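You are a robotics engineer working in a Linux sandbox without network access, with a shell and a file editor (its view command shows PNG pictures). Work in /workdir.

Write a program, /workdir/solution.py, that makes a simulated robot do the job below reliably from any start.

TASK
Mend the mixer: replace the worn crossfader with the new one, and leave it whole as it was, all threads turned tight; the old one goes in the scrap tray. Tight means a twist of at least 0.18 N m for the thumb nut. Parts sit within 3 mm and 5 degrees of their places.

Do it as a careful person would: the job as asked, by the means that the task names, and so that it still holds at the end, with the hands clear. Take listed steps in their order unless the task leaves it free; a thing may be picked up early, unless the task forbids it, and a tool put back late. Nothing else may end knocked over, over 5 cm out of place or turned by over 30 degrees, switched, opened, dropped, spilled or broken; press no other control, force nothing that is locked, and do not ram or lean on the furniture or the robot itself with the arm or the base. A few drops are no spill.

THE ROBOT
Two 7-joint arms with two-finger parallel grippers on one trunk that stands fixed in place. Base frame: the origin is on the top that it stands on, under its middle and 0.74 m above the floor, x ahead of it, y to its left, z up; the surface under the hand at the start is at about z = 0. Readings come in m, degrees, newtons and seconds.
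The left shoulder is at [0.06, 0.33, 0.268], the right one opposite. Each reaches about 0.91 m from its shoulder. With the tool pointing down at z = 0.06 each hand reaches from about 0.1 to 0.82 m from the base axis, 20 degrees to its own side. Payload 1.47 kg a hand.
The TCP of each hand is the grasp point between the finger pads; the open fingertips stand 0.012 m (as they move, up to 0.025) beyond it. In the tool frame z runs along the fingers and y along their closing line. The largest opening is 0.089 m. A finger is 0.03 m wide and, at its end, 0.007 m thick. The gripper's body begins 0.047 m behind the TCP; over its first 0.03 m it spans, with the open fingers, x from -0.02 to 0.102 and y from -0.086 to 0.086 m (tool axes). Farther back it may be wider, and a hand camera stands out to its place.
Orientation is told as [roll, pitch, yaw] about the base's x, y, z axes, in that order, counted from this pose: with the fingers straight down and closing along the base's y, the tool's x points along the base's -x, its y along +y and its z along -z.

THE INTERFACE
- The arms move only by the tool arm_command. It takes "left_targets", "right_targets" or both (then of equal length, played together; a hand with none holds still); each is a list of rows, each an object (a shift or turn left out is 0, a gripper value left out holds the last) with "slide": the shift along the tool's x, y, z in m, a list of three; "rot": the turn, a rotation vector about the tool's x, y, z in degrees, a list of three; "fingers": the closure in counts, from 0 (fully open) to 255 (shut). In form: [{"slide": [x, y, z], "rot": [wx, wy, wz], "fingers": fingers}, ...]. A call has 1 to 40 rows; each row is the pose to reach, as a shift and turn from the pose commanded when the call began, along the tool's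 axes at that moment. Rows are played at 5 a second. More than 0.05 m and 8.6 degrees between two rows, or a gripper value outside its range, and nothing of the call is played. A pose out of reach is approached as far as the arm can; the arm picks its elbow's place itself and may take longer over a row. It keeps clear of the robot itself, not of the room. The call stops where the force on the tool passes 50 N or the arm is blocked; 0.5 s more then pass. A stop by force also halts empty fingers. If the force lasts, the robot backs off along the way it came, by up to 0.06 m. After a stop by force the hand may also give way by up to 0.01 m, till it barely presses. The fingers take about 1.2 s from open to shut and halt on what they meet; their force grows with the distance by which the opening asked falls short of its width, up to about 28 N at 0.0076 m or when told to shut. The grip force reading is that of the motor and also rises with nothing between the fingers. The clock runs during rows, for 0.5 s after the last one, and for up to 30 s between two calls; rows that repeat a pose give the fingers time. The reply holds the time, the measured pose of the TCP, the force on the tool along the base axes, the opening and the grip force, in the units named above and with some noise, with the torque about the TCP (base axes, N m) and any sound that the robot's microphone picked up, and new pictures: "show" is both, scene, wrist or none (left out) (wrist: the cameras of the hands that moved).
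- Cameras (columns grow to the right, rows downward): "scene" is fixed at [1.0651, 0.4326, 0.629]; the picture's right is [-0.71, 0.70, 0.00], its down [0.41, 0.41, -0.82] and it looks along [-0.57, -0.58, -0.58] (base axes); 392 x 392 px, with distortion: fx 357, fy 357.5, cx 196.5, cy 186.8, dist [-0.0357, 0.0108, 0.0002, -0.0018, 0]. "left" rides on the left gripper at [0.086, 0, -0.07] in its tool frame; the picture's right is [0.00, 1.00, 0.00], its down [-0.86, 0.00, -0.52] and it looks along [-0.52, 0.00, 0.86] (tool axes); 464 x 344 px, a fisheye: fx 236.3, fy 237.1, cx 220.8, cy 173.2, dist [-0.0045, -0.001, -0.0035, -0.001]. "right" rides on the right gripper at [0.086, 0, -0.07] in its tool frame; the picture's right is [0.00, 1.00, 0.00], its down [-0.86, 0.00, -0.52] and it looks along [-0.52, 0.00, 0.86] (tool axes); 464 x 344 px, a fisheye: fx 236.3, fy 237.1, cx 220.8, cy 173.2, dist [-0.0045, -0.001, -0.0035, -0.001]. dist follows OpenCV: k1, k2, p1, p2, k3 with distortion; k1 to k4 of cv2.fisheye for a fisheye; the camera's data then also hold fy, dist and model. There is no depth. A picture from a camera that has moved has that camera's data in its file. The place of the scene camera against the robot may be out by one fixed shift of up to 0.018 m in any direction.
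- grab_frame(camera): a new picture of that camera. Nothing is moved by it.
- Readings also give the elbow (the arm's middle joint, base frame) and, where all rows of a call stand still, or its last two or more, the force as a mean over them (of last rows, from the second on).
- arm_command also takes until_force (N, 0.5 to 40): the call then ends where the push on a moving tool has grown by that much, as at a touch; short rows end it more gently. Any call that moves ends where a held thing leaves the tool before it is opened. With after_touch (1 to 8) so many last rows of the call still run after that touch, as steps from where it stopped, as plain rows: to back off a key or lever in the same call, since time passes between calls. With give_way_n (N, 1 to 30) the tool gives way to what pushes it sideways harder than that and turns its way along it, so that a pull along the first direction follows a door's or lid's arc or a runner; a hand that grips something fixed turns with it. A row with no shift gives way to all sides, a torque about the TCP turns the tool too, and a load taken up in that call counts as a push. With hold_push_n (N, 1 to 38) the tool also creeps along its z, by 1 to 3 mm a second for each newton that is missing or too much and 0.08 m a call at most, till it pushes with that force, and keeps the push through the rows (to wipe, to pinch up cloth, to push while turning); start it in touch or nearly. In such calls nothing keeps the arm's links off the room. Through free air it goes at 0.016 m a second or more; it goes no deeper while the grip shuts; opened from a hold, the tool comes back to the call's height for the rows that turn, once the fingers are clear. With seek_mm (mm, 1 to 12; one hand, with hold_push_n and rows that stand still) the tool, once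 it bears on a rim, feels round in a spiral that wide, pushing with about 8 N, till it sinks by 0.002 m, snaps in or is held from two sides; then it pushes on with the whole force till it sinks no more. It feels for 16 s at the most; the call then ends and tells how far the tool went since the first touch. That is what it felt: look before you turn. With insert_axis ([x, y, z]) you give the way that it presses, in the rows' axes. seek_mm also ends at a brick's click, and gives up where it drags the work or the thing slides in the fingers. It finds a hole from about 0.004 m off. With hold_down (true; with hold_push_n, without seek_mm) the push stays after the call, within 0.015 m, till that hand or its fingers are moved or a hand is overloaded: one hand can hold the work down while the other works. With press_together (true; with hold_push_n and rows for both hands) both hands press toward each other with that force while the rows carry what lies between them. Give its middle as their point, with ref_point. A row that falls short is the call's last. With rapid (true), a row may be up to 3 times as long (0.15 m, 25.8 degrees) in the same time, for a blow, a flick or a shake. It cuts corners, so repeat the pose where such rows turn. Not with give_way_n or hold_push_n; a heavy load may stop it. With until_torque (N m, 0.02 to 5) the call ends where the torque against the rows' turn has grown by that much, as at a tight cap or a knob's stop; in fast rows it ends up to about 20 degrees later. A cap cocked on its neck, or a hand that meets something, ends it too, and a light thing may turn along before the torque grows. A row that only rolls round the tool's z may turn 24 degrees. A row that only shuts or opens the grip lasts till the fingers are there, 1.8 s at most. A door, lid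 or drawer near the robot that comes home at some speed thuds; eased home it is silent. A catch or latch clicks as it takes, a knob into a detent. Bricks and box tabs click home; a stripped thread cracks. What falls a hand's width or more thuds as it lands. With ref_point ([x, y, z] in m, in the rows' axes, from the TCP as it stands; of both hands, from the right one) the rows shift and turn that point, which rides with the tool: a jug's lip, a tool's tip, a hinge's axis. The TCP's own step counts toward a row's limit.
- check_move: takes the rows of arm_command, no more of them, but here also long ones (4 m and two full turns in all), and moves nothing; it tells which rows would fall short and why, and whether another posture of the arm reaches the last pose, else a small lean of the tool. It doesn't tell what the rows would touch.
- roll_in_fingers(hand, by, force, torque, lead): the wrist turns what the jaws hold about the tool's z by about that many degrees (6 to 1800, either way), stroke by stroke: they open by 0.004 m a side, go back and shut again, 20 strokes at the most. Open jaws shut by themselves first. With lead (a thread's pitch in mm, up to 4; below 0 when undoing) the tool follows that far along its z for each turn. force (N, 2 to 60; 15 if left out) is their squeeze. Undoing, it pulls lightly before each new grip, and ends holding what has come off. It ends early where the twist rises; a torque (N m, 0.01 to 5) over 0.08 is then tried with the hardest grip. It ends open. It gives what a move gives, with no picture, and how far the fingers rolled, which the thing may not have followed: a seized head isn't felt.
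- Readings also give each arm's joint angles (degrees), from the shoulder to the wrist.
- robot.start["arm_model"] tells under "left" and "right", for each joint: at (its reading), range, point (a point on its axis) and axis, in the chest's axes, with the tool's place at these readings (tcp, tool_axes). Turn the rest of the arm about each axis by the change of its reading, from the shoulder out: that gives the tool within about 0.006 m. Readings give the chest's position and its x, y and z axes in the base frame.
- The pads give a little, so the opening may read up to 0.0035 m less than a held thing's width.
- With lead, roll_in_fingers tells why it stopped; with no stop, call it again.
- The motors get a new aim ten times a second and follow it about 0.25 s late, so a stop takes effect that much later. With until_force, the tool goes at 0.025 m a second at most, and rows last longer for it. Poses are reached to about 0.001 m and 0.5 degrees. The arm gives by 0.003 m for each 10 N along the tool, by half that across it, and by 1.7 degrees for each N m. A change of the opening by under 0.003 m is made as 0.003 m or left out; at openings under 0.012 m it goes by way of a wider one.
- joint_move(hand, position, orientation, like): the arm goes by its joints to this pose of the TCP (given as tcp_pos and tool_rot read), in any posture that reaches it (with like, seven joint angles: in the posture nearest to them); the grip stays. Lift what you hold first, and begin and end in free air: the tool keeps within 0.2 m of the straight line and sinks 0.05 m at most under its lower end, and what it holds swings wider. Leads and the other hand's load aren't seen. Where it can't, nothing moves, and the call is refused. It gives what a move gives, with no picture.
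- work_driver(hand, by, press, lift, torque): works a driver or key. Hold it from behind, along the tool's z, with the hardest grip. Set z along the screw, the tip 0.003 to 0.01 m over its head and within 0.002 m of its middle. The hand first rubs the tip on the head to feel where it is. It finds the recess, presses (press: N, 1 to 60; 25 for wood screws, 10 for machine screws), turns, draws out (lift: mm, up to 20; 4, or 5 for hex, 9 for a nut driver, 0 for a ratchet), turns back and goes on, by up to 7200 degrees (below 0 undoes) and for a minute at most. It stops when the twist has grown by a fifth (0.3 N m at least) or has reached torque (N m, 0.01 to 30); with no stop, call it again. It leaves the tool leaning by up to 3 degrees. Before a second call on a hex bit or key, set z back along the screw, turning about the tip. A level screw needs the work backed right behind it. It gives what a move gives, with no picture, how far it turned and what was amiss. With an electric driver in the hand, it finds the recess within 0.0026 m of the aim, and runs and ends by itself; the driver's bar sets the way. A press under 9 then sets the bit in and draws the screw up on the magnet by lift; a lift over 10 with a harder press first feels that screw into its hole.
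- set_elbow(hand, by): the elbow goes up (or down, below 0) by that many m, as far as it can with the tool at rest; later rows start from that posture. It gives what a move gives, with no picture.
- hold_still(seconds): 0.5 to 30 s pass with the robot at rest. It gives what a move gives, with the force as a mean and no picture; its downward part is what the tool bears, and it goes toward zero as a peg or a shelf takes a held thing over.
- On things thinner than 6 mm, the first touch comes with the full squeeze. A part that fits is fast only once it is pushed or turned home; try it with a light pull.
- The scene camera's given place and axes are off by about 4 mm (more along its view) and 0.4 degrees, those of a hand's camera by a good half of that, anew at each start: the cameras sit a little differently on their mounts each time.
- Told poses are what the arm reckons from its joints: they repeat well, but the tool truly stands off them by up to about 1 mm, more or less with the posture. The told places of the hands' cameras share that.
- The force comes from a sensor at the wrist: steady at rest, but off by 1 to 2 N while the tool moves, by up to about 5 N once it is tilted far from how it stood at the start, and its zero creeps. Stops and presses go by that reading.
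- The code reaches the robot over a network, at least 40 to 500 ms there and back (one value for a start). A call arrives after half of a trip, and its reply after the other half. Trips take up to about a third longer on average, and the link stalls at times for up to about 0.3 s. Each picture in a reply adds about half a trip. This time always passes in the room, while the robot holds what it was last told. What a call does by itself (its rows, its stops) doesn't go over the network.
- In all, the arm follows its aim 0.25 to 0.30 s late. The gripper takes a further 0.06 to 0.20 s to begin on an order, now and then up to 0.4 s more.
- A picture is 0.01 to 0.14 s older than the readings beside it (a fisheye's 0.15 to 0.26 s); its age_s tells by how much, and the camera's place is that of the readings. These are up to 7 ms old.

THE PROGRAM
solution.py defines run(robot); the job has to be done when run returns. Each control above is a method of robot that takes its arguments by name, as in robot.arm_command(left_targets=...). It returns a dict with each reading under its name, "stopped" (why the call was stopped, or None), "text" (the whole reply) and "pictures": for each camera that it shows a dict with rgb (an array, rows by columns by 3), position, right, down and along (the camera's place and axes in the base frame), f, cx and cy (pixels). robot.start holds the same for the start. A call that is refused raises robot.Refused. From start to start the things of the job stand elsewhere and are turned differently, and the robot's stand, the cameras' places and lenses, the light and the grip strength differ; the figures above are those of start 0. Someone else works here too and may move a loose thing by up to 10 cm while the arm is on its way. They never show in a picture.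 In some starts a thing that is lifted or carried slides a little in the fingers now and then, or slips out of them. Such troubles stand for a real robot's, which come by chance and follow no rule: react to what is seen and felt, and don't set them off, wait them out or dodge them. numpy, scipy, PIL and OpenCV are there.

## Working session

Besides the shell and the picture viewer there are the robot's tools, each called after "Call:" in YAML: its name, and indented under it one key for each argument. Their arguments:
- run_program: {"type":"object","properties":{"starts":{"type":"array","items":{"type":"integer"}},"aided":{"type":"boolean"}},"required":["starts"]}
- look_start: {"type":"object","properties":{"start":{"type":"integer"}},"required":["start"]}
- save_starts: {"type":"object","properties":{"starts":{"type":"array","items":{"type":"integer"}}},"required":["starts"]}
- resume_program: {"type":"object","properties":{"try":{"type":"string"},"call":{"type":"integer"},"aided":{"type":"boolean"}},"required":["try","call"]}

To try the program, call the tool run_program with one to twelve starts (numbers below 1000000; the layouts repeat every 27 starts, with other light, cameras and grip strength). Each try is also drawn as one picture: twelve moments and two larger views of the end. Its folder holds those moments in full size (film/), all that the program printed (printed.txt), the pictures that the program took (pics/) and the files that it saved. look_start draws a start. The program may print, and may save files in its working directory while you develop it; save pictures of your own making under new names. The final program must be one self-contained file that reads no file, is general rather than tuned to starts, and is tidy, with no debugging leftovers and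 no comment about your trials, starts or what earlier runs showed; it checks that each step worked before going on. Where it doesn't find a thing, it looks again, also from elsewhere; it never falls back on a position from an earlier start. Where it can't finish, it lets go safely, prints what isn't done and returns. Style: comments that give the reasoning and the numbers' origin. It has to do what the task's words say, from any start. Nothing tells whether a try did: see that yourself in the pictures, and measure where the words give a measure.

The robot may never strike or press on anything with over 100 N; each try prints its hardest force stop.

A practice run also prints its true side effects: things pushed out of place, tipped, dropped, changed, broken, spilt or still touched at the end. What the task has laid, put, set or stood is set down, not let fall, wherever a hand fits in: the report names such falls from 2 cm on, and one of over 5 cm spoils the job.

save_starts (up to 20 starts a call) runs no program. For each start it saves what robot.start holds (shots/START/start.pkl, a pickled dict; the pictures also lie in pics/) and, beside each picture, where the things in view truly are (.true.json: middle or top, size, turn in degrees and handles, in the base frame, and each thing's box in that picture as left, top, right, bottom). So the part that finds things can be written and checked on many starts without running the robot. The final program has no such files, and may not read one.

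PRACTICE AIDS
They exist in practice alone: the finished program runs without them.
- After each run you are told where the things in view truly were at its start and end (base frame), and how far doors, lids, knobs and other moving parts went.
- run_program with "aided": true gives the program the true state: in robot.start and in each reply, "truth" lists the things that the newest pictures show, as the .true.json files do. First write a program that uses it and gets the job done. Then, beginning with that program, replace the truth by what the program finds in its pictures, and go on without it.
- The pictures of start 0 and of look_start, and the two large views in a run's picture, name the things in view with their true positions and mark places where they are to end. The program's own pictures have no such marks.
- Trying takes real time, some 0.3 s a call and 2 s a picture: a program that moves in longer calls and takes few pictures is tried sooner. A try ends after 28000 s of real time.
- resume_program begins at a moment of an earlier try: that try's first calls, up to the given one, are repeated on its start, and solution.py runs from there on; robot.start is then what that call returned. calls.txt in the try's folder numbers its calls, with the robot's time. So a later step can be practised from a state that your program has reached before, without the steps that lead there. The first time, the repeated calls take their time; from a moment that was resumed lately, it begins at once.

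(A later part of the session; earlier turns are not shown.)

Call:
run_program:
  starts: [61,62,72,74,80,69]
  aided: true

```text
start 61: the program ran to its end; ended at 1703 s after 978 calls; force stops 0; side effects: none; picture: runs/025_start61/film.png
truly, at the start (base frame, m): scratch mixer middle [0.63, 0.02, 0.045], turned 131.0 degrees; fader plate middle [0.677, 0.06, 0.085], turned 131.0 degrees; new crossfader middle [0.62, -0.251, 0.009], turned 1.0 degrees; thumb nut middle [0.749, 0.022, 0.082], turned 131.0 degrees; thumb nut middle [0.65, 0.137, 0.082], turned 131.0 degrees; channel fader cap middle [0.679, 0.002, 0.086], turned 131.0 degrees; channel fader cap middle [0.619, 0.072, 0.086], turned 131.0 degrees; crossfader cap middle [0.698, 0.078, 0.086], turned 131.0 degrees; scrap top [0.55, -0.41, 0.004], turned 90.0 degrees; leaflet middle [0.293, -0.045, 0.133], turned 83.0 degrees
truly, at the end (base frame, m): scratch mixer middle [0.629, 0.021, 0.045], turned 131.0 degrees; fader plate middle [0.676, 0.061, 0.085], turned 131.0 degrees; new crossfader middle [0.62, -0.251, 0.009], turned 1.0 degrees; thumb nut middle [0.452, -0.589, 0.008], turned -17.0 degrees; thumb nut middle [0.649, 0.138, 0.082], turned 131.0 degrees; channel fader cap middle [0.581, 0.431, 0.011], turned 62.0 degrees; channel fader cap middle [0.619, 0.072, 0.086], turned 131.0 degrees; crossfader cap middle [0.69, 0.37, 0.009], turned -102.0 degrees; worn crossfader middle [0.697, 0.079, 0.063], turned 131.0 degrees; scrap top [0.55, -0.41, 0.004], turned 90.0 degrees; scrap tray middle [0.55, -0.41, 0.015], turned 90.0 degrees; packing block middle [0.7, -0.39, 0.007], turned 90.0 degrees
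177 Trying again: the crossfader cap slipped from the fingers
352 DRILL crossfade tilt 0 off 1 142s
406 DRILL crossfade tilt 0 off 2 54s
478 DRILL crossfade tilt 0 off 1 72s
683 Trying again: the left hand did not get where it was sent
725 DRILL channel f tilt 0 off 1 182s
805 DRILL channel f tilt 0 off 1 80s
1087 Trying again: the left hand did not get where it was sent
1112 Trying again: the left hand did not get where it was sent
1143 DRILL channel f tilt 90 off 0 338s
1460 DRILL thumb nut tilt 0 off 1 66s
1559 DRILL thumb nut tilt 0 off 1 100s
1571 Trying again: no free way for the right hand
1602 Trying again: the thumb nut is not to be found
1632 Trying again: the thumb nut is not to be found
1663 Trying again: the thumb nut is not to be found
1674 Trying again: the right hand cannot get a view
1679 Trying again: the right hand cannot get a view
1684 DRILL FAIL thumb nut the right hand cannot get a view
1700 Trying again: the thumb nut slipped from the fingers

start 62: the program ran to its end; ended at 987 s after 559 calls; force stops 0; side effects: none; picture: runs/025_start62/film.png
truly, at the start (base frame, m): scratch mixer middle [0.595, 0.133, 0.045], turned 126.0 degrees; fader plate middle [0.646, 0.169, 0.085], turned 126.0 degrees; new crossfader middle [0.802, -0.258, 0.009], turned -64.0 degrees; thumb nut middle [0.714, 0.124, 0.082], turned 126.0 degrees; thumb nut middle [0.626, 0.248, 0.082], turned 126.0 degrees; channel fader cap middle [0.643, 0.11, 0.086], turned 126.0 degrees; channel fader cap middle [0.59, 0.185, 0.086], turned 126.0 degrees; crossfader cap middle [0.668, 0.185, 0.086], turned 126.0 degrees; scrap top [0.55, -0.21, 0.004], turned 90.0 degrees; leaflet middle [0.294, -0.008, 0.133], turned 89.0 degrees; scrap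 tray middle [0.55, -0.21, 0.015], turned 90.0 degrees
truly, at the end (base frame, m): scratch mixer middle [0.595, 0.133, 0.045], turned 126.0 degrees; fader plate middle [0.646, 0.169, 0.085], turned 126.0 degrees; new crossfader middle [0.802, -0.258, 0.009], turned -64.0 degrees; thumb nut middle [0.552, -0.408, 0.008], turned 21.0 degrees; thumb nut middle [0.626, 0.248, 0.082], turned 126.0 degrees; channel fader cap middle [0.71, 0.33, 0.009], turned -87.0 degrees; channel fader cap middle [0.59, 0.185, 0.086], turned 126.0 degrees; crossfader cap middle [0.701, 0.39, 0.009], turned -164.0 degrees; worn crossfader middle [0.669, 0.185, 0.063], turned 126.0 degrees; scrap top [0.55, -0.21, 0.004], turned 90.0 degrees
193 DRILL crossfade tilt 0 off 4 63s
241 DRILL crossfade tilt 0 off 2 47s
382 DRILL crossfade tilt 0 off 2 141s
502 DRILL channel f tilt 0 off 1 68s
644 DRILL channel f tilt 0 off 1 142s
698 DRILL channel f tilt 0 off 1 53s
821 Trying again: no free way for the right hand
850 Trying again: the thumb nut is not to be found
883 Trying again: the thumb nut is not to be found
920 Trying again: the thumb nut is not to be found
951 Trying again: the thumb nut is not to be found
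962 Trying again: the right hand cannot get a view
967 DRILL FAIL thumb nut the right hand cannot get a view

start 72: the program ran to its end; ended at 1881 s after 1017 calls; force stops 0; side effects: none; picture: runs/025_start72/film.png
truly, at the start (base frame, m): scratch mixer middle [0.575, 0.179, 0.045], turned 80.0 degrees; fader plate middle [0.636, 0.168, 0.085], turned 80.0 degrees; new crossfader middle [0.522, -0.006, 0.009], turned -113.0 degrees; thumb nut middle [0.652, 0.088, 0.082], turned 80.0 degrees; thumb nut middle [0.679, 0.237, 0.082], turned 80.0 degrees; channel fader cap middle [0.592, 0.129, 0.086], turned 80.0 degrees; channel fader cap middle [0.609, 0.22, 0.086], turned 80.0 degrees; crossfader cap middle [0.664, 0.163, 0.086], turned 80.0 degrees; scrap top [0.576, -0.173, 0.004], turned -86.0 degrees; leaflet middle [0.275, 0.033, 0.133], turned 90.0 degrees; scrap tray middle [0.576, -0.173, 0.015], turned -86.0 degrees
truly, at the end (base frame, m): scratch mixer middle [0.575, 0.179, 0.045], turned 80.0 degrees; fader plate middle [0.636, 0.168, 0.085], turned 80.0 degrees; new crossfader middle [0.517, -0.009, 0.009], turned -108.0 degrees; thumb nut middle [0.6, 0.0, 0.008], turned -137.0 degrees; thumb nut middle [0.679, 0.237, 0.082], turned 80.0 degrees; channel fader cap middle [0.587, 0.152, 0.086], turned 153.0 degrees; channel fader cap middle [0.609, 0.22, 0.086], turned 80.0 degrees; crossfader cap middle [0.497, -0.444, 0.011], turned -44.0 degrees; worn crossfader middle [0.664, 0.163, 0.063], turned 80.0 degrees; scrap top [0.576, -0.173, 0.004], turned -86.0 degrees
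197 DRILL crossfade tilt 0 off 1 67s
249 DRILL crossfade tilt 0 off 2 52s
276 Trying again: no free way for the right hand
330 Trying again: the crossfader cap is not to be found
405 Trying again: no hand can get at the crossfader cap
487 Trying again: the crossfader cap is not to be found
536 Trying again: the crossfader cap is not to be found
550 Trying again: the crossfader cap slipped from the fingers
621 DRILL FAIL crossfader cap the crossfader cap is not to be found
830 Trying again: the channel fader cap is not to be found
921 Trying again: the channel fader cap is not to be found
1007 Trying again: the channel fader cap is not to be found
1093 Trying again: the channel fader cap is not to be found
1192 Trying again: the channel fader cap is not to be found
1298 Trying again: the channel fader cap is not to be found
1364 DRILL FAIL channel fader cap the channel fader cap is not to be found
1546 DRILL thumb nut tilt 0 off 1 69s
1572 Trying again: the thumb nut slipped from the fingers
1644 Trying again: the fingers did not close on the thumb nut
1709 DRILL thumb nut tilt 0 off 0 163s
1779 Trying again: the thumb nut is not to be found
1875 DRILL thumb nut tilt 0 off 2 166s

start 74: the program ran to its end; ended at 1691 s after 940 calls; force stops 0; side effects: none; picture: runs/025_start74/film.png
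truly, at the start (base frame, m): scratch mixer middle [0.638, 0.173, 0.045], turned 38.0 degrees; fader plate middle [0.676, 0.124, 0.085], turned 38.0 degrees; new crossfader middle [0.59, -0.047, 0.009], turned 175.0 degrees; thumb nut middle [0.635, 0.054, 0.082], turned 38.0 degrees; thumb nut middle [0.755, 0.147, 0.082], turned 38.0 degrees; channel fader cap middle [0.618, 0.124, 0.086], turned 38.0 degrees; channel fader cap middle [0.69, 0.181, 0.086], turned 38.0 degrees; crossfader cap middle [0.694, 0.102, 0.086], turned 38.0 degrees; scrap top [0.55, -0.21, 0.004], turned 90.0 degrees; leaflet middle [0.283, 0.01, 0.133], turned 89.0 degrees; scrap tray middle [0.55, -0.21, 0.015], turned 90.0 degrees
truly, at the end (base frame, m): scratch mixer middle [0.638, 0.173, 0.045], turned 38.0 degrees; fader plate middle [0.676, 0.124, 0.085], turned 38.0 degrees; new crossfader middle [0.589, -0.075, 0.011], turned -176.0 degrees; thumb nut middle [0.58, -0.05, 0.011], turned -119.0 degrees; thumb nut middle [0.755, 0.147, 0.082], turned 38.0 degrees; channel fader cap middle [0.622, 0.149, 0.083], turned -159.0 degrees; channel fader cap middle [0.69, 0.181, 0.086], turned 38.0 degrees; crossfader cap middle [0.606, 0.029, 0.011], turned 165.0 degrees; worn crossfader middle [0.694, 0.102, 0.063], turned 38.0 degrees; scrap top [0.55, -0.21, 0.004], turned 90.0 degrees
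228 DRILL crossfade tilt 0 off 2 100s
313 Trying again: the crossfader cap is not to be found
384 Trying again: the crossfader cap is not to be found
449 Trying again: the crossfader cap is not to be found
513 Trying again: the crossfader cap is not to be found
585 Trying again: the crossfader cap is not to be found
657 Trying again: the crossfader cap is not to be found
722 DRILL FAIL crossfader cap the crossfader cap is not to be found
901 Trying again: the channel fader cap is not to be found
1004 DRILL channel f tilt 0 off 1 221s
1135 DRILL channel f tilt 0 off 1 131s
1204 Trying again: no hand can get at the channel fader cap
1314 Trying again: no hand can get at the channel fader cap
1417 Trying again: no hand can get at the channel fader cap
1423 Trying again: no hand can get at the channel fader cap
1427 Trying again: no hand can get at the channel fader cap
1431 Trying again: no hand can get at the channel fader cap
1436 DRILL FAIL channel fader cap no hand can get at the channel fader cap
1606 Trying again: no hand can get at the thumb nut
1624 Trying again: no hand can get at the thumb nut
1643 Trying again: no hand can get at the thumb nut
1668 Trying again: no hand can get at the thumb nut
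1673 Trying again: no hand can get at the thumb nut
1678 Trying again: no hand can get at the thumb nut
1682 DRILL FAIL thumb nut no hand can get at the thumb nut

start 80: the program ran to its end; ended at 1746 s after 914 calls; force stops 0; side effects: none; picture: runs/025_start80/film.png
truly, at the start (base frame, m): scratch mixer middle [0.608, 0.174, 0.045], turned 36.0 degrees; fader plate middle [0.644, 0.124, 0.085], turned 36.0 degrees; new crossfader middle [0.778, -0.078, 0.009], turned -53.0 degrees; thumb nut middle [0.6, 0.055, 0.082], turned 36.0 degrees; thumb nut middle [0.723, 0.144, 0.082], turned 36.0 degrees; channel fader cap middle [0.586, 0.126, 0.086], turned 36.0 degrees; channel fader cap middle [0.66, 0.18, 0.086], turned 36.0 degrees; crossfader cap middle [0.661, 0.101, 0.086], turned 36.0 degrees; scrap top [0.518, -0.079, 0.004], turned -1.0 degrees; leaflet middle [0.295, 0.025, 0.133], turned 85.0 degrees; scrap tray middle [0.518, -0.079, 0.015], turned -1.0 degrees
truly, at the end (base frame, m): scratch mixer middle [0.608, 0.174, 0.045], turned 36.0 degrees; fader plate middle [0.644, 0.124, 0.085], turned 36.0 degrees; new crossfader middle [0.778, -0.078, 0.009], turned -53.0 degrees; thumb nut middle [0.651, -0.09, 0.008], turned 168.0 degrees; thumb nut middle [0.723, 0.144, 0.082], turned 36.0 degrees; channel fader cap middle [0.59, 0.248, 0.082], turned 38.0 degrees; channel fader cap middle [0.66, 0.18, 0.086], turned 36.0 degrees; crossfader cap middle [0.642, 0.095, 0.083], turned 55.0 degrees; scrap top [0.518, -0.079, 0.004], turned -1.0 degrees
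198 DRILL crossfade tilt 0 off 2 63s
284 DRILL crossfade tilt 0 off 1 86s
326 Trying again: the fingers did not close on the crossfader cap
336 Trying again: the fingers did not close on the crossfader cap
345 Trying again: the fingers did not close on the crossfader cap
355 Trying again: the fingers did not close on the crossfader cap
365 Trying again: the fingers did not close on the crossfader cap
375 Trying again: the fingers did not close on the crossfader cap
384 DRILL FAIL crossfader cap the fingers did not close on the crossfader cap
561 Trying again: the channel fader cap is not to be found
657 Trying again: the channel fader cap is not to be found
760 DRILL channel f tilt 0 off 1 314s
848 Trying again: no hand can get at the channel fader cap
938 Trying again: no hand can get at the channel fader cap
957 Trying again: no hand can get at the channel fader cap
1074 Trying again: the channel fader cap is not to be found
1094 Trying again: no hand can get at the channel fader cap
1200 Trying again: the channel fader cap is not to be found
1307 DRILL FAIL channel fader cap the channel fader cap is not to be found
1490 DRILL thumb nut tilt 0 off 1 61s
1608 Trying again: the thumb nut slipped from the fingers
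1691 DRILL thumb nut tilt 0 off 1 201s
1740 DRILL thumb nut tilt 0 off 1 49s

start 69: the program ran to its end; ended at 1374 s after 749 calls; force stops 0; side effects: none; picture: runs/025_start69/film.png
truly, at the start (base frame, m): scratch mixer middle [0.598, 0.094, 0.045], turned 73.0 degrees; fader plate middle [0.657, 0.076, 0.085], turned 73.0 degrees; new crossfader middle [0.797, -0.139, 0.009], turned -12.0 degrees; thumb nut middle [0.664, -0.005, 0.082], turned 73.0 degrees; thumb nut middle [0.708, 0.14, 0.082], turned 73.0 degrees; channel fader cap middle [0.61, 0.043, 0.086], turned 73.0 degrees; channel fader cap middle [0.637, 0.131, 0.086], turned 73.0 degrees; crossfader cap middle [0.684, 0.068, 0.086], turned 73.0 degrees; scrap top [0.55, -0.21, 0.004], turned 90.0 degrees; leaflet middle [0.297, 0.121, 0.133], turned 94.0 degrees; scrap tray middle [0.55, -0.21, 0.015], turned 90.0 degrees; packing block middle [0.7, -0.19, 0.007], turned 90.0 degrees
truly, at the end (base frame, m): scratch mixer middle [0.598, 0.094, 0.045], turned 73.0 degrees; fader plate middle [0.657, 0.076, 0.085], turned 73.0 degrees; new crossfader middle [0.797, -0.139, 0.009], turned -12.0 degrees; thumb nut middle [0.561, -0.369, 0.008], turned -95.0 degrees; thumb nut middle [0.708, 0.139, 0.082], turned 73.0 degrees; channel fader cap middle [0.481, -0.06, 0.009], turned -24.0 degrees; channel fader cap middle [0.636, 0.13, 0.086], turned 73.0 degrees; crossfader cap middle [0.548, -0.094, 0.009], turned -73.0 degrees; worn crossfader middle [0.684, 0.067, 0.063], turned 73.0 degrees; scrap top [0.545, -0.21, 0.004], turned 93.0 degrees
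56 Trying again: the right hand did not get where it was sent
64 Trying again: the right hand did not get where it was sent
70 Trying again: the right hand did not get where it was sent
75 Trying again: the right hand did not get where it was sent
362 DRILL crossfade tilt 0 off 2 147s
423 DRILL crossfade tilt 0 off 2 61s
490 DRILL crossfade tilt 0 off 2 68s
661 DRILL channel f tilt 0 off 2 110s
852 DRILL channel f tilt 0 off 2 191s
984 DRILL channel f tilt 0 off 1 132s
1148 DRILL thumb nut tilt 0 off 1 59s
1261 DRILL thumb nut tilt 0 off 1 114s
1370 DRILL thumb nut tilt 0 off 1 109s
```

```bash
cd /workdir; ls; ls runs; wc -l dev/src/*.py; cat dev/lg.sh; cat dev/build.sh
```

```text
dev
pics
runs
shots
solution.py
start0
v
004_start0
005_start0
006_start0
007_start0
008_start0
009_start0
010_start0
011_start1
011_start11
011_start17
011_start19
011_start23
011_start25
011_start3
011_start9
012_start0
013_start0
014_start0
015_start29
015_start31
015_start38
015_start50
016_start29
016_start30
016_start31
016_start32
016_start37
016_start39
016_start45
016_start47
016_start50
016_start51
016_start52
016_start54
017_start52
018_start52
019_start52
020_start30
020_start37
020_start39
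020_start45
020_start47
020_start51
020_start52
020_start60
020_start61
020_start62
020_start63
020_start67
021_start39
021_start61
021_start62
021_start68
021_start69
021_start70
021_start72
021_start73
021_start74
021_start75
021_start76
021_start80
022_start61
022_start62
022_start69
022_start70
022_start72
022_start73
022_start74
022_start75
022_start76
022_start80
023_start61
024_start61
025_start61
025_start62
025_start69
025_start72
025_start74
025_start80
  166 dev/src/a_geometry.py
   89 dev/src/b_robot_model.py
  235 dev/src/c_vision.py
  269 dev/src/d_things.py
  179 dev/src/e_arm.py
  413 dev/src/f_scene.py
  595 dev/src/g_job.py
 1946 total
#!/bin/bash
# lg.sh run from to [grep -v pattern]
awk -v a=$2 -v b=$3 '$1>=a && $1<=b' /workdir/runs/$1/log.txt | grep -v "TRUE scr\|picture\|sweep\|^ *[0-9]* ! ${4:+\\|$4}" | sed "s/; the commanded pose[^[]*//; s/'insert_axis': '', //; s/the [a-z]* tool went since the first touch/went/; s/it sank and bears again, or is held from two sides/SANK/; s/np.float64//; s/\[(.hardest press.*//; s/ up (0.00 0.00 1.00)//; s/  */ /g" | cut -c1-${W:-190}
#!/bin/bash
# build.sh [harness files...] : concatenates the modules into solution.py (and dev/sol.py for offline use)
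cd /workdir; cat dev/src/[a-z]_*.py > dev/sol.py; cat dev/sol.py "$@" > solution.py
```

```bash
cd /workdir; cat dev/src/a_geometry.py dev/src/b_robot_model.py dev/src/c_vision.py
```

```text
"""Replace the worn crossfader of the scratch mixer.

The order is the leaflet's: caps, thumb nuts and plate come off, the worn fader goes
into the scrap tray, the new one goes in, then plate, nuts and caps go back on.

Every thing is looked at just before it is handled, and every grasp and path is checked
against a model of the scene made of boxes. Fits are found by touch. A step that goes
wrong raises Trouble and is begun again from what the cameras then show.

Lengths are mm, angles degrees, forces N, torques N m. A pose is a 4 x 4 matrix.
"""
from contextlib import suppress
from functools import cached_property, lru_cache
from itertools import chain, islice, product

import cv2
import numpy as np
from scipy.spatial import KDTree
from scipy.spatial.transform import Rotation


class Trouble(Exception):
    """A step did not go as meant; it may be tried again."""


class GiveUp(Exception):
    """The job cannot be finished."""


# ------------------------------------------------------------------------ geometry

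X, Y, Z = np.eye(3)
norm = np.linalg.norm


def unit(v):
    return v / np.maximum(norm(v, axis=-1, keepdims=True), 1e-9)


def pose(place=(0, 0, 0), axes=np.eye(3)):
    T = np.eye(4)
    T[:3, :3], T[:3, 3] = axes, place
    return T


def turn(axis, degrees=1.0):
    return pose(axes=cv2.Rodrigues(np.radians(degrees * np.asarray(axis, float)))[0])


def at(x, y, z=0, yaw=0):
    return pose((x, y, z)) @ turn(Z, yaw)


def inv(T):
    return pose(-T[:3, :3].T @ T[:3, 3], T[:3, :3].T)


def apply(T, points):
    return np.asarray(points) @ T[:3, :3].T + T[:3, 3]


def rotvec(T):
    return Rotation.from_matrix(T[:3, :3]).as_rotvec(degrees=True)


def yaw_of(T):
    return np.degrees(np.arctan2(T[1, 0], T[0, 0]))


def angle(u, v):
    return np.degrees(np.arccos(np.clip(unit(u) @ unit(v), -1, 1)))


def apart(A, B):
    return norm(A[:3, 3] - B[:3, 3])


def raised(T, by):
    return pose(Z * by) @ T


def backed(T, by):
    """A tool pose drawn back along its fingers."""
    return T @ pose(Z * -by)


def ramp(values, zero, one):
    return np.clip((values - zero) / (one - zero), 0, 1)


class Shape:
    """Boxes, each wrapped in a pad, and balls that cover their surfaces."""

    def __init__(self, frames=(), halves=(), pads=(), balls=()):
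        self.frames = np.reshape(frames, (-1, 4, 4))  # these map the world into each box
        self.halves = np.reshape(halves, (-1, 3))
        self.pads = np.asarray(pads, float)
        self.balls = np.reshape(balls, (-1, 4))  # x, y, z, radius

    def __add__(self, other):
        return Shape(*(np.concatenate([getattr(self, name), getattr(other, name)])
                       for name in ('frames', 'halves', 'pads', 'balls')))

    def moved(self, T):
        balls = self.balls.copy()
        balls[:, :3] = apply(T, balls[:, :3])
        return Shape(self.frames @ inv(T), self.halves, self.pads, balls)

    def local(self, points):
        return self.frames[:, :3, :3] @ points.T + self.frames[:, :3, 3:]

    def depth(self, points):
        """Each point's distance from the shape, below 0 inside it."""
        q = np.abs(self.local(points)) - self.halves[..., None]
        d = np.sqrt((np.maximum(q, 0) ** 2).sum(1)) + np.minimum(q.max(1), 0)
        return (d - self.pads[:, None]).min(0, initial=1e3)

    def gap(self, other):
        return (other.depth(self.balls[:, :3]) - self.balls[:, 3]).min(initial=1e3)

    def bottom(self):
        return (self.balls[:, 2] - self.balls[:, 3]).min()

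    def top(self):
        return (self.balls[:, 2] + self.balls[:, 3]).max()

    def hides(self, eye, points, grow=0):
        """Which points lie behind the shape as seen from the eye (a point on it does not)."""
        hidden = np.zeros(len(points), bool)
        end = 1 - 2 / norm(points - eye, axis=1)
        for frame, half in zip(self.frames, self.halves + self.pads[:, None] + grow):
            start = apply(frame, eye)
            if np.any(np.abs(start) > half):
                way = apply(frame, points) - start + 1e-9
                a, b = (-half - start) / way, (half - start) / way
                hidden |= (np.maximum(np.minimum(a, b).max(1), 0)
                           < np.minimum(np.maximum(a, b).min(1), end))
        return hidden


def box(xs, ys, zs, pad=0, spacing=16):
    low, high = np.sort([xs, ys, zs], axis=1).T
    ticks = [np.linspace(a, b, int(np.ceil((b - a) / spacing)) + 1) for a, b in zip(low, high)]
    points = np.array(list(product(*ticks)))
    points = points[((points == low) | (points == high)).any(1)]
    return Shape(pose(-(low + high) / 2), (high - low) / 2, [pad],
                 np.c_[points, np.full(len(points), pad)])


def block(centre, size, **options):
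    return box(*[(c - s / 2, c + s / 2) for c, s in zip(centre, size)], **options)


def rod(a, b, radius):
    a, b = np.asarray(a, float), np.asarray(b, float)
    z = unit(b - a)
    x = np.eye(3)[np.argmin(np.abs(z))]
    x = unit(x - z * (x @ z))
    y = z[[1, 2, 0]] * x[[2, 0, 1]] - z[[2, 0, 1]] * x[[1, 2, 0]]
    points = np.linspace(a, b, int(2 * norm(b - a) / radius) + 2)
    return Shape(inv(pose((a + b) / 2, np.c_[x, y, z])), (0, 0, norm(b - a) / 2), [radius],
                 np.c_[points, np.full(len(points), radius)])


def union(shapes):
    return sum(shapes, Shape())


# ------------------------------------------------------------------ the robot's body

SHOULDER = {'left': np.array([60, 330, 268.0]), 'right': np.array([60, -330, 268.0])}
DOWN = np.diag([-1.0, 1, -1, 1])  # the tool's axes at roll, pitch, yaw = 0
CAMERA = np.array([86, 0, -70.0])  # the hand camera in the tool frame
OPEN = 88.7
# Link lengths, from robot.start["arm_model"].
UPPER_ARM, FOREARM, WRIST_OFFSET, WRIST_TO_TCP = 297.7, 351.2, 76, 247
FOLDED, REACH = 138, 632  # shoulder to wrist; near its ends, 125 and 649, the arm follows poorly
SPIN = 140  # the last joint turns further, but then the arm swings its elbow out


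def tip_length(opening):
    """How far the fingertips stand beyond the TCP: they swing forward as they close."""
    return np.interp(opening, [0, 12, 23, 33, 47, 68, OPEN],
                     [24.8, 25.6, 25.8, 25.2, 23.8, 19.9, 12.8])


@lru_cache(None)
def gripper_shape(opening):
    """The hand in its tool frame. All but the fingers' ends carry a pad for safety."""
    tip, y = tip_length(opening), opening / 2
    knuckle = max(58, y + 38)
    parts = [box((-20, 20), (-knuckle, knuckle), (-50, -85), pad=4, spacing=22),
             box((-12, 12), (-22, 22), (-80, -140), pad=30, spacing=30),
             box((70, 102), (-17, 17), (-52, -88), pad=5, spacing=20),
             box((30, 80), (-12, 12), (-85, -125), pad=8, spacing=25),
             rod(Z * -150, Z * -WRIST_TO_TCP, 50)]
    for side in (-1, 1):
        parts += [box((-15, 15), (side * y, side * (y + 7)), (tip, tip - 20), spacing=7.5),
                  box((-15, 15), (side * y, side * (y + 14)), (tip - 20, tip - 40), spacing=10),
                  box((-15, 15), (side * (y + 4), side * (y + 28)), (tip - 42, -50), pad=3)]
    return union(parts)


class Posture:
    """The elbow-up posture that the arm takes for a tool pose."""

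    def __init__(self, side, T):
        self.T, self.shoulder, z = T, SHOULDER[side], T[:3, 2]
        self.flange = T[:3, 3] - WRIST_TO_TCP * z
        back = self.shoulder - self.flange
        for _ in range(4):  # the wrist's offset points back along the forearm
            offset = unit(back - z * (back @ z))
            self.wrist = self.flange + WRIST_OFFSET * offset
            self.stretch = norm(self.wrist - self.shoulder)
            line = (self.wrist - self.shoulder) / self.stretch
            up = unit(Z - line * line[2])
            along = (UPPER_ARM ** 2 + self.stretch ** 2 - FOREARM ** 2) / (2 * self.stretch)
            self.elbow = (self.shoulder + along * line
                          + np.sqrt(max(UPPER_ARM ** 2 - along ** 2, 0)) * up)
            forearm = unit(self.elbow - self.wrist)
            # The forearm's axis passes the elbow 77.5 mm to the outside.
            back = 0.975 * forearm + 0.221 * unit(up - forearm * (up @ forearm))
        self.spin = np.degrees(np.arctan2(-back @ T[:3, 1], -back @ T[:3, 0]))
        self.bend = angle(-back, z)  # near 0 the wrist is singular
        # By check_move, the robot keeps these parts of a hand this far from the other shoulder.
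        keep = (self.flange, 200), (apply(T, CAMERA), 180), (T[:3, 3], 215)
        self.room = min(np.hypot(x - self.shoulder[0], y + self.shoulder[1]) - far for (x, y, _), far in keep)

    def possible(self, slack=0):
        return (FOLDED - slack < self.stretch < REACH + slack and abs(self.spin) < SPIN + 2 * slack
                and 22 - slack < self.bend < 150 and self.room > -slack)

    def effort(self):
        """A cost that favours an upright tool, a bent arm and a centred last joint."""
        return (angle(self.T[:3, 2], -Z) + max(self.stretch - 600, 260 - self.stretch, 0) / 5
                + (self.spin / 50) ** 2)

    def shape(self, opening, elbow=None):
        """The elbow is 245 mm broad. Where it leans back, it also drifts sideways by as much."""
        elbow = self.elbow if elbow is None else elbow
        ahead = unit((self.wrist - self.shoulder) * (1, 1, 0))
        across = (70 + max((self.shoulder - elbow) @ ahead, 0)) * ahead[[1, 0, 2]] * (1, -1, 0)
        return union([gripper_shape(round(opening)).moved(self.T), rod(self.flange, self.wrist, 50),
                      rod(self.wrist, elbow, 52), rod(elbow - across, elbow + across, 52),
                      rod(elbow, (elbow + self.shoulder) / 2, 56)])


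def tool_axes(yaw, tilt=0):
    """Fingers down, then tilted about their closing line; a tilt above 0 lifts the camera."""
    return turn(Z, yaw) @ turn(Y, tilt) @ DOWN


# The arms' columns, and the pole with its clamp that stands between them.
STAND = union([rod(s * (1, 1, 0), s, 65) for s in SHOULDER.values()]
              + [rod((0, 0, 0), (-130, 0, 700), 30), box((-90, 60), (-35, 35), (0, 70), pad=5)])


# -------------------------------------------------------------------------- pictures

def table_tint(rgb):
    """The table's colour as log ratios red / green and blue / green: the white balance."""
    f = cv2.GaussianBlur(rgb.astype(np.float32), (0, 0), 1.5) + 4
    tints = np.log(f[..., ::2] / f[..., 1:2])[f[..., 1] > 50]
    tint = np.array([-0.2, -0.17])  # the usual grey green
    for radius in (0.2, 0.12, 0.08):
        near = tints[norm(tints - tint, axis=1) < radius]
        if len(near) > 500:
            tint = np.median(near, axis=0)
    return tint


def closed(image, size):
    """The image with its dark spots filled, up to that size."""
    return cv2.morphologyEx(image, cv2.MORPH_CLOSE, np.ones((size, size)))


class View:
    """One picture, where it was taken from, and what of the robot stood in its way."""

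    def __init__(self, picture, mount, tint, screen):
        u, _, v = np.linalg.svd(np.transpose([picture[k] for k in ('right', 'down', 'along')]))
        self.T = pose(np.multiply(picture['position'], 1000), u @ v) @ mount
        self.rgb, self.tint, self.screen = picture['rgb'], tint, screen
        self.focal = np.array([picture['f'], picture['fy']])
        self.centre = np.array([picture['cx'], picture['cy']])
        self.dist, self.fisheye = picture['dist'], picture['model'] == 'fisheye'
        self.glaring = (self.rgb[..., 1] > 245).mean() > 0.3  # too bright to tell colours

    def project(self, points):
        x, y, z = apply(inv(self.T), points).T
        k = self.dist
        if self.fisheye:
            r = np.hypot(x, y) + 1e-9
            t = np.arctan2(r, z)
            scale = t * np.polyval([k[3], k[2], k[1], k[0], 1], t * t) / r
        else:
            z = np.maximum(z, 1)
            scale = np.polyval([k[4], k[1], k[0], 1], np.minimum((x * x + y * y) / z ** 2, 2)) / z
        return np.c_[x, y] * scale[:, None] * self.focal + self.centre

    def sees(self, points, things=Shape()):
        uv, eye = self.project(points), self.T[:3, 3]
        seen = ((uv > 3) & (uv < np.subtract(self.rgb.shape[1::-1], 4))).all(1)
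        if self.fisheye:  # the lens leaves the picture's corners black
            seen &= norm((uv - self.centre) / self.focal, axis=1) < 1.03
        inside = points[seen]
        seen[seen] = ~(self.screen.hides(eye, inside, grow=2) | things.hides(eye, inside))
        return seen

    def sample(self, channel, uv):
        uv = uv.astype(np.float32)
        return cv2.remap(self.channels[channel], uv[..., 0], uv[..., 1], cv2.INTER_LINEAR,
                         borderMode=cv2.BORDER_REPLICATE)

    def read(self, channel, points):
        return self.sample(channel, self.project(points)[None])[0]

    @cached_property
    def channels(self):
        """How much each pixel looks like each material, from 0 to 1, and its brightness.

        Colours are log ratios against the table's, so that light and shade drop out.
        In (warm, cool): grey is (0.23, 0.16), paper (0.27, 0.05), wood (0.5, -0.2),
        brass (0.5, -0.8), red (1.3, 0.1) and blue (-0.5, 0.8). White lettering is closed over.
        """
        f = cv2.GaussianBlur(self.rgb.astype(np.float32), (0, 0), 0.7) + 4
        warm, cool = np.moveaxis(np.log(f[..., ::2] / f[..., 1:2]) - self.tint, 2, 0)
        warm, cool, grey = warm.astype(np.float32), cool.astype(np.float32), f.mean(2)
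        table = ramp(np.hypot(warm, cool), 0.2, 0.11)
        lit = grey[(table > 0.5) & (grey > 40)]
        level = float(np.median(lit)) if len(lit) > 500 else 110.0
        shade = np.log(grey / level + 0.1) - 0.1
        table *= ramp(shade, -1.5, -1.1)
        plain = ramp(np.hypot(warm - 0.23, cool - 0.13), 0.22, 0.12)
        coloured = ramp(shade, -1.9, -1.5)  # in the black, colour is only noise
        glare = 0.5 * ramp(shade, 0.25, 0.45) * (1 - table)  # shiny faces turn white: no vote either way
        shade_around, table_around = closed(shade, 55), closed(table, 55)
        return {
            'shade': shade,
            'table': table,
            'plain': plain,
            'light': ramp(shade, -0.6, 0.6),
            'paper': ramp(np.hypot(warm - 0.27, cool - 0.04), 0.2, 0.1) * ramp(shade, -0.7, -0.3),
            'red': closed(ramp(warm + cool, 0.45, 0.95) * ramp(warm, 0.4, 0.7) * coloured, 9),
            'brass': np.maximum(ramp(-cool, 0.05, 0.5) * ramp(warm, 0.05, 0.25) * coloured, glare),
            'brown': closed(ramp(warm - cool, 0.25, 0.55) * ramp(warm, 1.05, 0.85) * coloured, 9),
            'blue': np.maximum(closed(ramp(cool - warm, 0.15, 0.6) * coloured, 11), glare),
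            'black': np.maximum(ramp(shade_around - shade, 0.35, 0.95), plain * table_around),
        }


def plan_view(views, channels, xs, ys, z, things):
    """Maps of the plane at height z: +1 for each view that shows the material, -1 if not."""
    points = np.stack(np.broadcast_arrays(xs[:, None], ys[None], z), -1).reshape(-1, 3)
    maps = {channel: np.zeros((len(xs), len(ys)), np.float32) for channel in channels}
    for view in [view for view in views if not view.glaring] or views:
        seen = view.sees(points, things).reshape(len(xs), len(ys))
        uv = view.project(points).reshape(len(xs), len(ys), 2)
        for channel in channels:
            maps[channel] += seen * (2 * view.sample(channel, uv) - 1)
    return maps


def sweep(views, pattern, centre, radius, step, yaws, floor=0, things=Shape(), count=4):
    """The places on a level where a pattern fits the views best, as (score, pose).

    A pattern is a list of (material, height, points, weight): a weight above 0 wants
    that material at those points, one below 0 wants anything else.
    """
    n = int(radius / step)
    rim = int(max(norm(points, axis=1).max() for _, _, points, _ in pattern) / step) + 1
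    xs, ys = (c + step * np.arange(-n - rim, n + rim + 1) for c in centre[:2])
    maps = {z: plan_view(views, {c for c, h, _, _ in pattern if h == z}, xs, ys, floor + z, things)
            for z in {z for _, z, _, _ in pattern}}
    scores = np.zeros((len(yaws), 2 * n + 1, 2 * n + 1), np.float32)
    for score, yaw in zip(scores, yaws):
        for channel, z, points, weight in pattern:
            votes = maps[z][channel] * (weight / len(points))
            for i, j in np.rint(points @ turn(Z, -yaw)[:2, :2] / step).astype(int) + rim:
                score += votes[i:i + 2 * n + 1, j:j + 2 * n + 1]
    best, found = scores.max(0) / sum(abs(weight) for *_, weight in pattern), []
    for _ in range(count):
        i, j = np.unravel_index(best.argmax(), best.shape)
        found.append((best[i, j], at(xs[rim + i], ys[rim + j], floor, yaws[scores[:, i, j].argmax()])))
        best[max(i - rim // 2, 0):i + rim // 2 + 1, max(j - rim // 2, 0):j + rim // 2 + 1] = -9
    return found


def patch(xs, ys, step):
    """Points that fill a rectangle."""
    return np.array(list(product(*(np.linspace(a, b, int((b - a) / step) + 1) for a, b in (xs, ys)))))


def corners(x, y, length, width):
    return [(x + i * length / 2, y + j * width / 2) for i, j in ((-1, -1), (1, -1), (1, 1), (-1, 1))]


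def circle(x, y, radius, sides=12, start=0):
    a = np.radians(start + np.arange(sides) * 360 / sides)
    return np.c_[x + radius * np.cos(a), y + radius * np.sin(a)]


def edges(polygon, z=None, step=5, skip=()):
    """Points along a polygon's sides, each with its side's direction (n x 6).

    Counterclockwise from the camera, it is brighter within than without.
    """
    polygon = np.array(polygon, float) if z is None else np.c_[polygon, np.full(len(polygon), z)]
    found = []
    for i, (a, b) in enumerate(zip(polygon, np.roll(polygon, -1, axis=0))):
        n = max(int(norm(b - a) / step), 1)
        if i not in skip:
            found += [np.r_[a + (b - a) * (k + 0.5) / n, unit(b - a)] for k in range(n)]
    return np.array(found)


def border(length, width, step, y=0):
    return edges(corners(0, y, length, width), 0, step)[:, :2]


def find_steps(view, channel, points, ways, radius):
    """Looks across each projected edge point for the channel's step, within radius pixels."""
    uv = view.project(points)
    along = view.project(points + 0.1 * ways) - uv
    along /= norm(along, axis=1, keepdims=True) + 1e-9
    out = along[:, ::-1] * (-1, 1)
    offsets = np.arange(-radius - 1.5, radius + 1.6, 0.5)
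    line = uv[:, None] + offsets[:, None] * out[:, None]
    profile, shade = (sum(view.sample(name, line + k * along[:, None]) for k in (-1, 0, 1)) / 3
                      for name in (channel, 'shade'))
    if channel == 'shade':  # a blurred edge lies halfway in brightness, not in its log
        profile = np.exp(shade - shade.max(1, keepdims=True))
    elif channel == 'brass':  # a nut's side is too dark to have a colour, so its lit top is used
        lit = profile * np.exp(shade)
        profile = lit / (lit.max(1, keepdims=True) + 1e-6) * profile.max(1, keepdims=True)
    steps, offsets = profile[:, :-4] - profile[:, 4:], offsets[2:-2]
    k = np.argmax(steps[:, 1:-1] * np.exp(-0.5 * (offsets[1:-1] / radius) ** 2), axis=1) + 1
    a, b, c = (steps[np.arange(len(k)), k + i] for i in (-1, 0, 1))
    offset = offsets[k] + 0.25 * np.clip((a - c) / np.minimum(a - 2 * b + c, -1e-6), -1, 1)
    return uv + out * offset[:, None], out, (b >= a) & (b >= c) & (b > 0.13)


LEVEL = (6, 6, 0, 0, 0, 4)  # how far a thing that stands level may be off: mm and degrees
MOUNT = (2.5, 2.5, 3, 0.25, 0.25, 0.25)  # the same for a hand's camera, from the task's text


def fit(views, outline, T, channel='shade', spread=LEVEL, things=lambda T: Shape(),
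        radii=(8, 6, 4, 2.5, 2, 2), mount=False, within=1):
    """Moves a model until its edges lie on those in the views.

    outline(view, T) gives the model's edges in its own frame. With mount, the views'
    common camera is corrected too. Returns the pose, the share of the visible edge
    points that match, their number, and the camera's correction.
    """
    def moved(v):
        return pose(v[:3]) @ turn(v[3:])

    def errors(v):
        for view, told in zip(views, cameras):
            view.T = told @ moved(v[6:])
        model = pose(v[:3]) @ T @ pose(axes=(inv(T) @ turn(v[3:6]) @ T)[:3, :3])
        return model, np.concatenate([((view.project(apply(model, own)) - uv) * out).sum(1)
                                      for view, own, uv, out in matches] + [np.zeros(0)])

    cameras, matches, visible = [view.T for view in views], [], 0
    scale = np.r_[spread, np.multiply(MOUNT, mount)]
    free, v = np.flatnonzero(scale), np.zeros(12)
    model, error = errors(v)
    for radius in radii:
        matches, visible, around = [], 0, things(model)
        for view in views:
            own = outline(view, model)
            own = own[view.sees(apply(model, own[:, :3]), around)]
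            if len(own):
                uv, out, good = find_steps(view, channel, apply(model, own[:, :3]),
                                           own[:, 3:] @ model[:3, :3].T, radius)
                matches.append((view, own[good, :3], uv[good], out[good]))
                visible += len(own)
        for _ in range(3):  # Gauss-Newton; wrong matches weigh little, and spread is a prior
            error = errors(v)[1]
            slope = np.transpose([errors(v + 0.01 * scale * np.eye(12)[i])[1] - error
                                  for i in free]) / 0.01
            weighted = slope.T / (1 + (3 * error / radius) ** 2)
            v[free] -= scale[free] * np.linalg.solve(weighted @ slope + np.eye(len(free)),
                                                     weighted @ error + v[free] / scale[free])
        model, error = errors(v)
    for view, told in zip(views, cameras):
        view.T = told
    matched = int((np.abs(error) < within).sum())
    return model, matched / max(visible, 1), matched, moved(v[6:])
```

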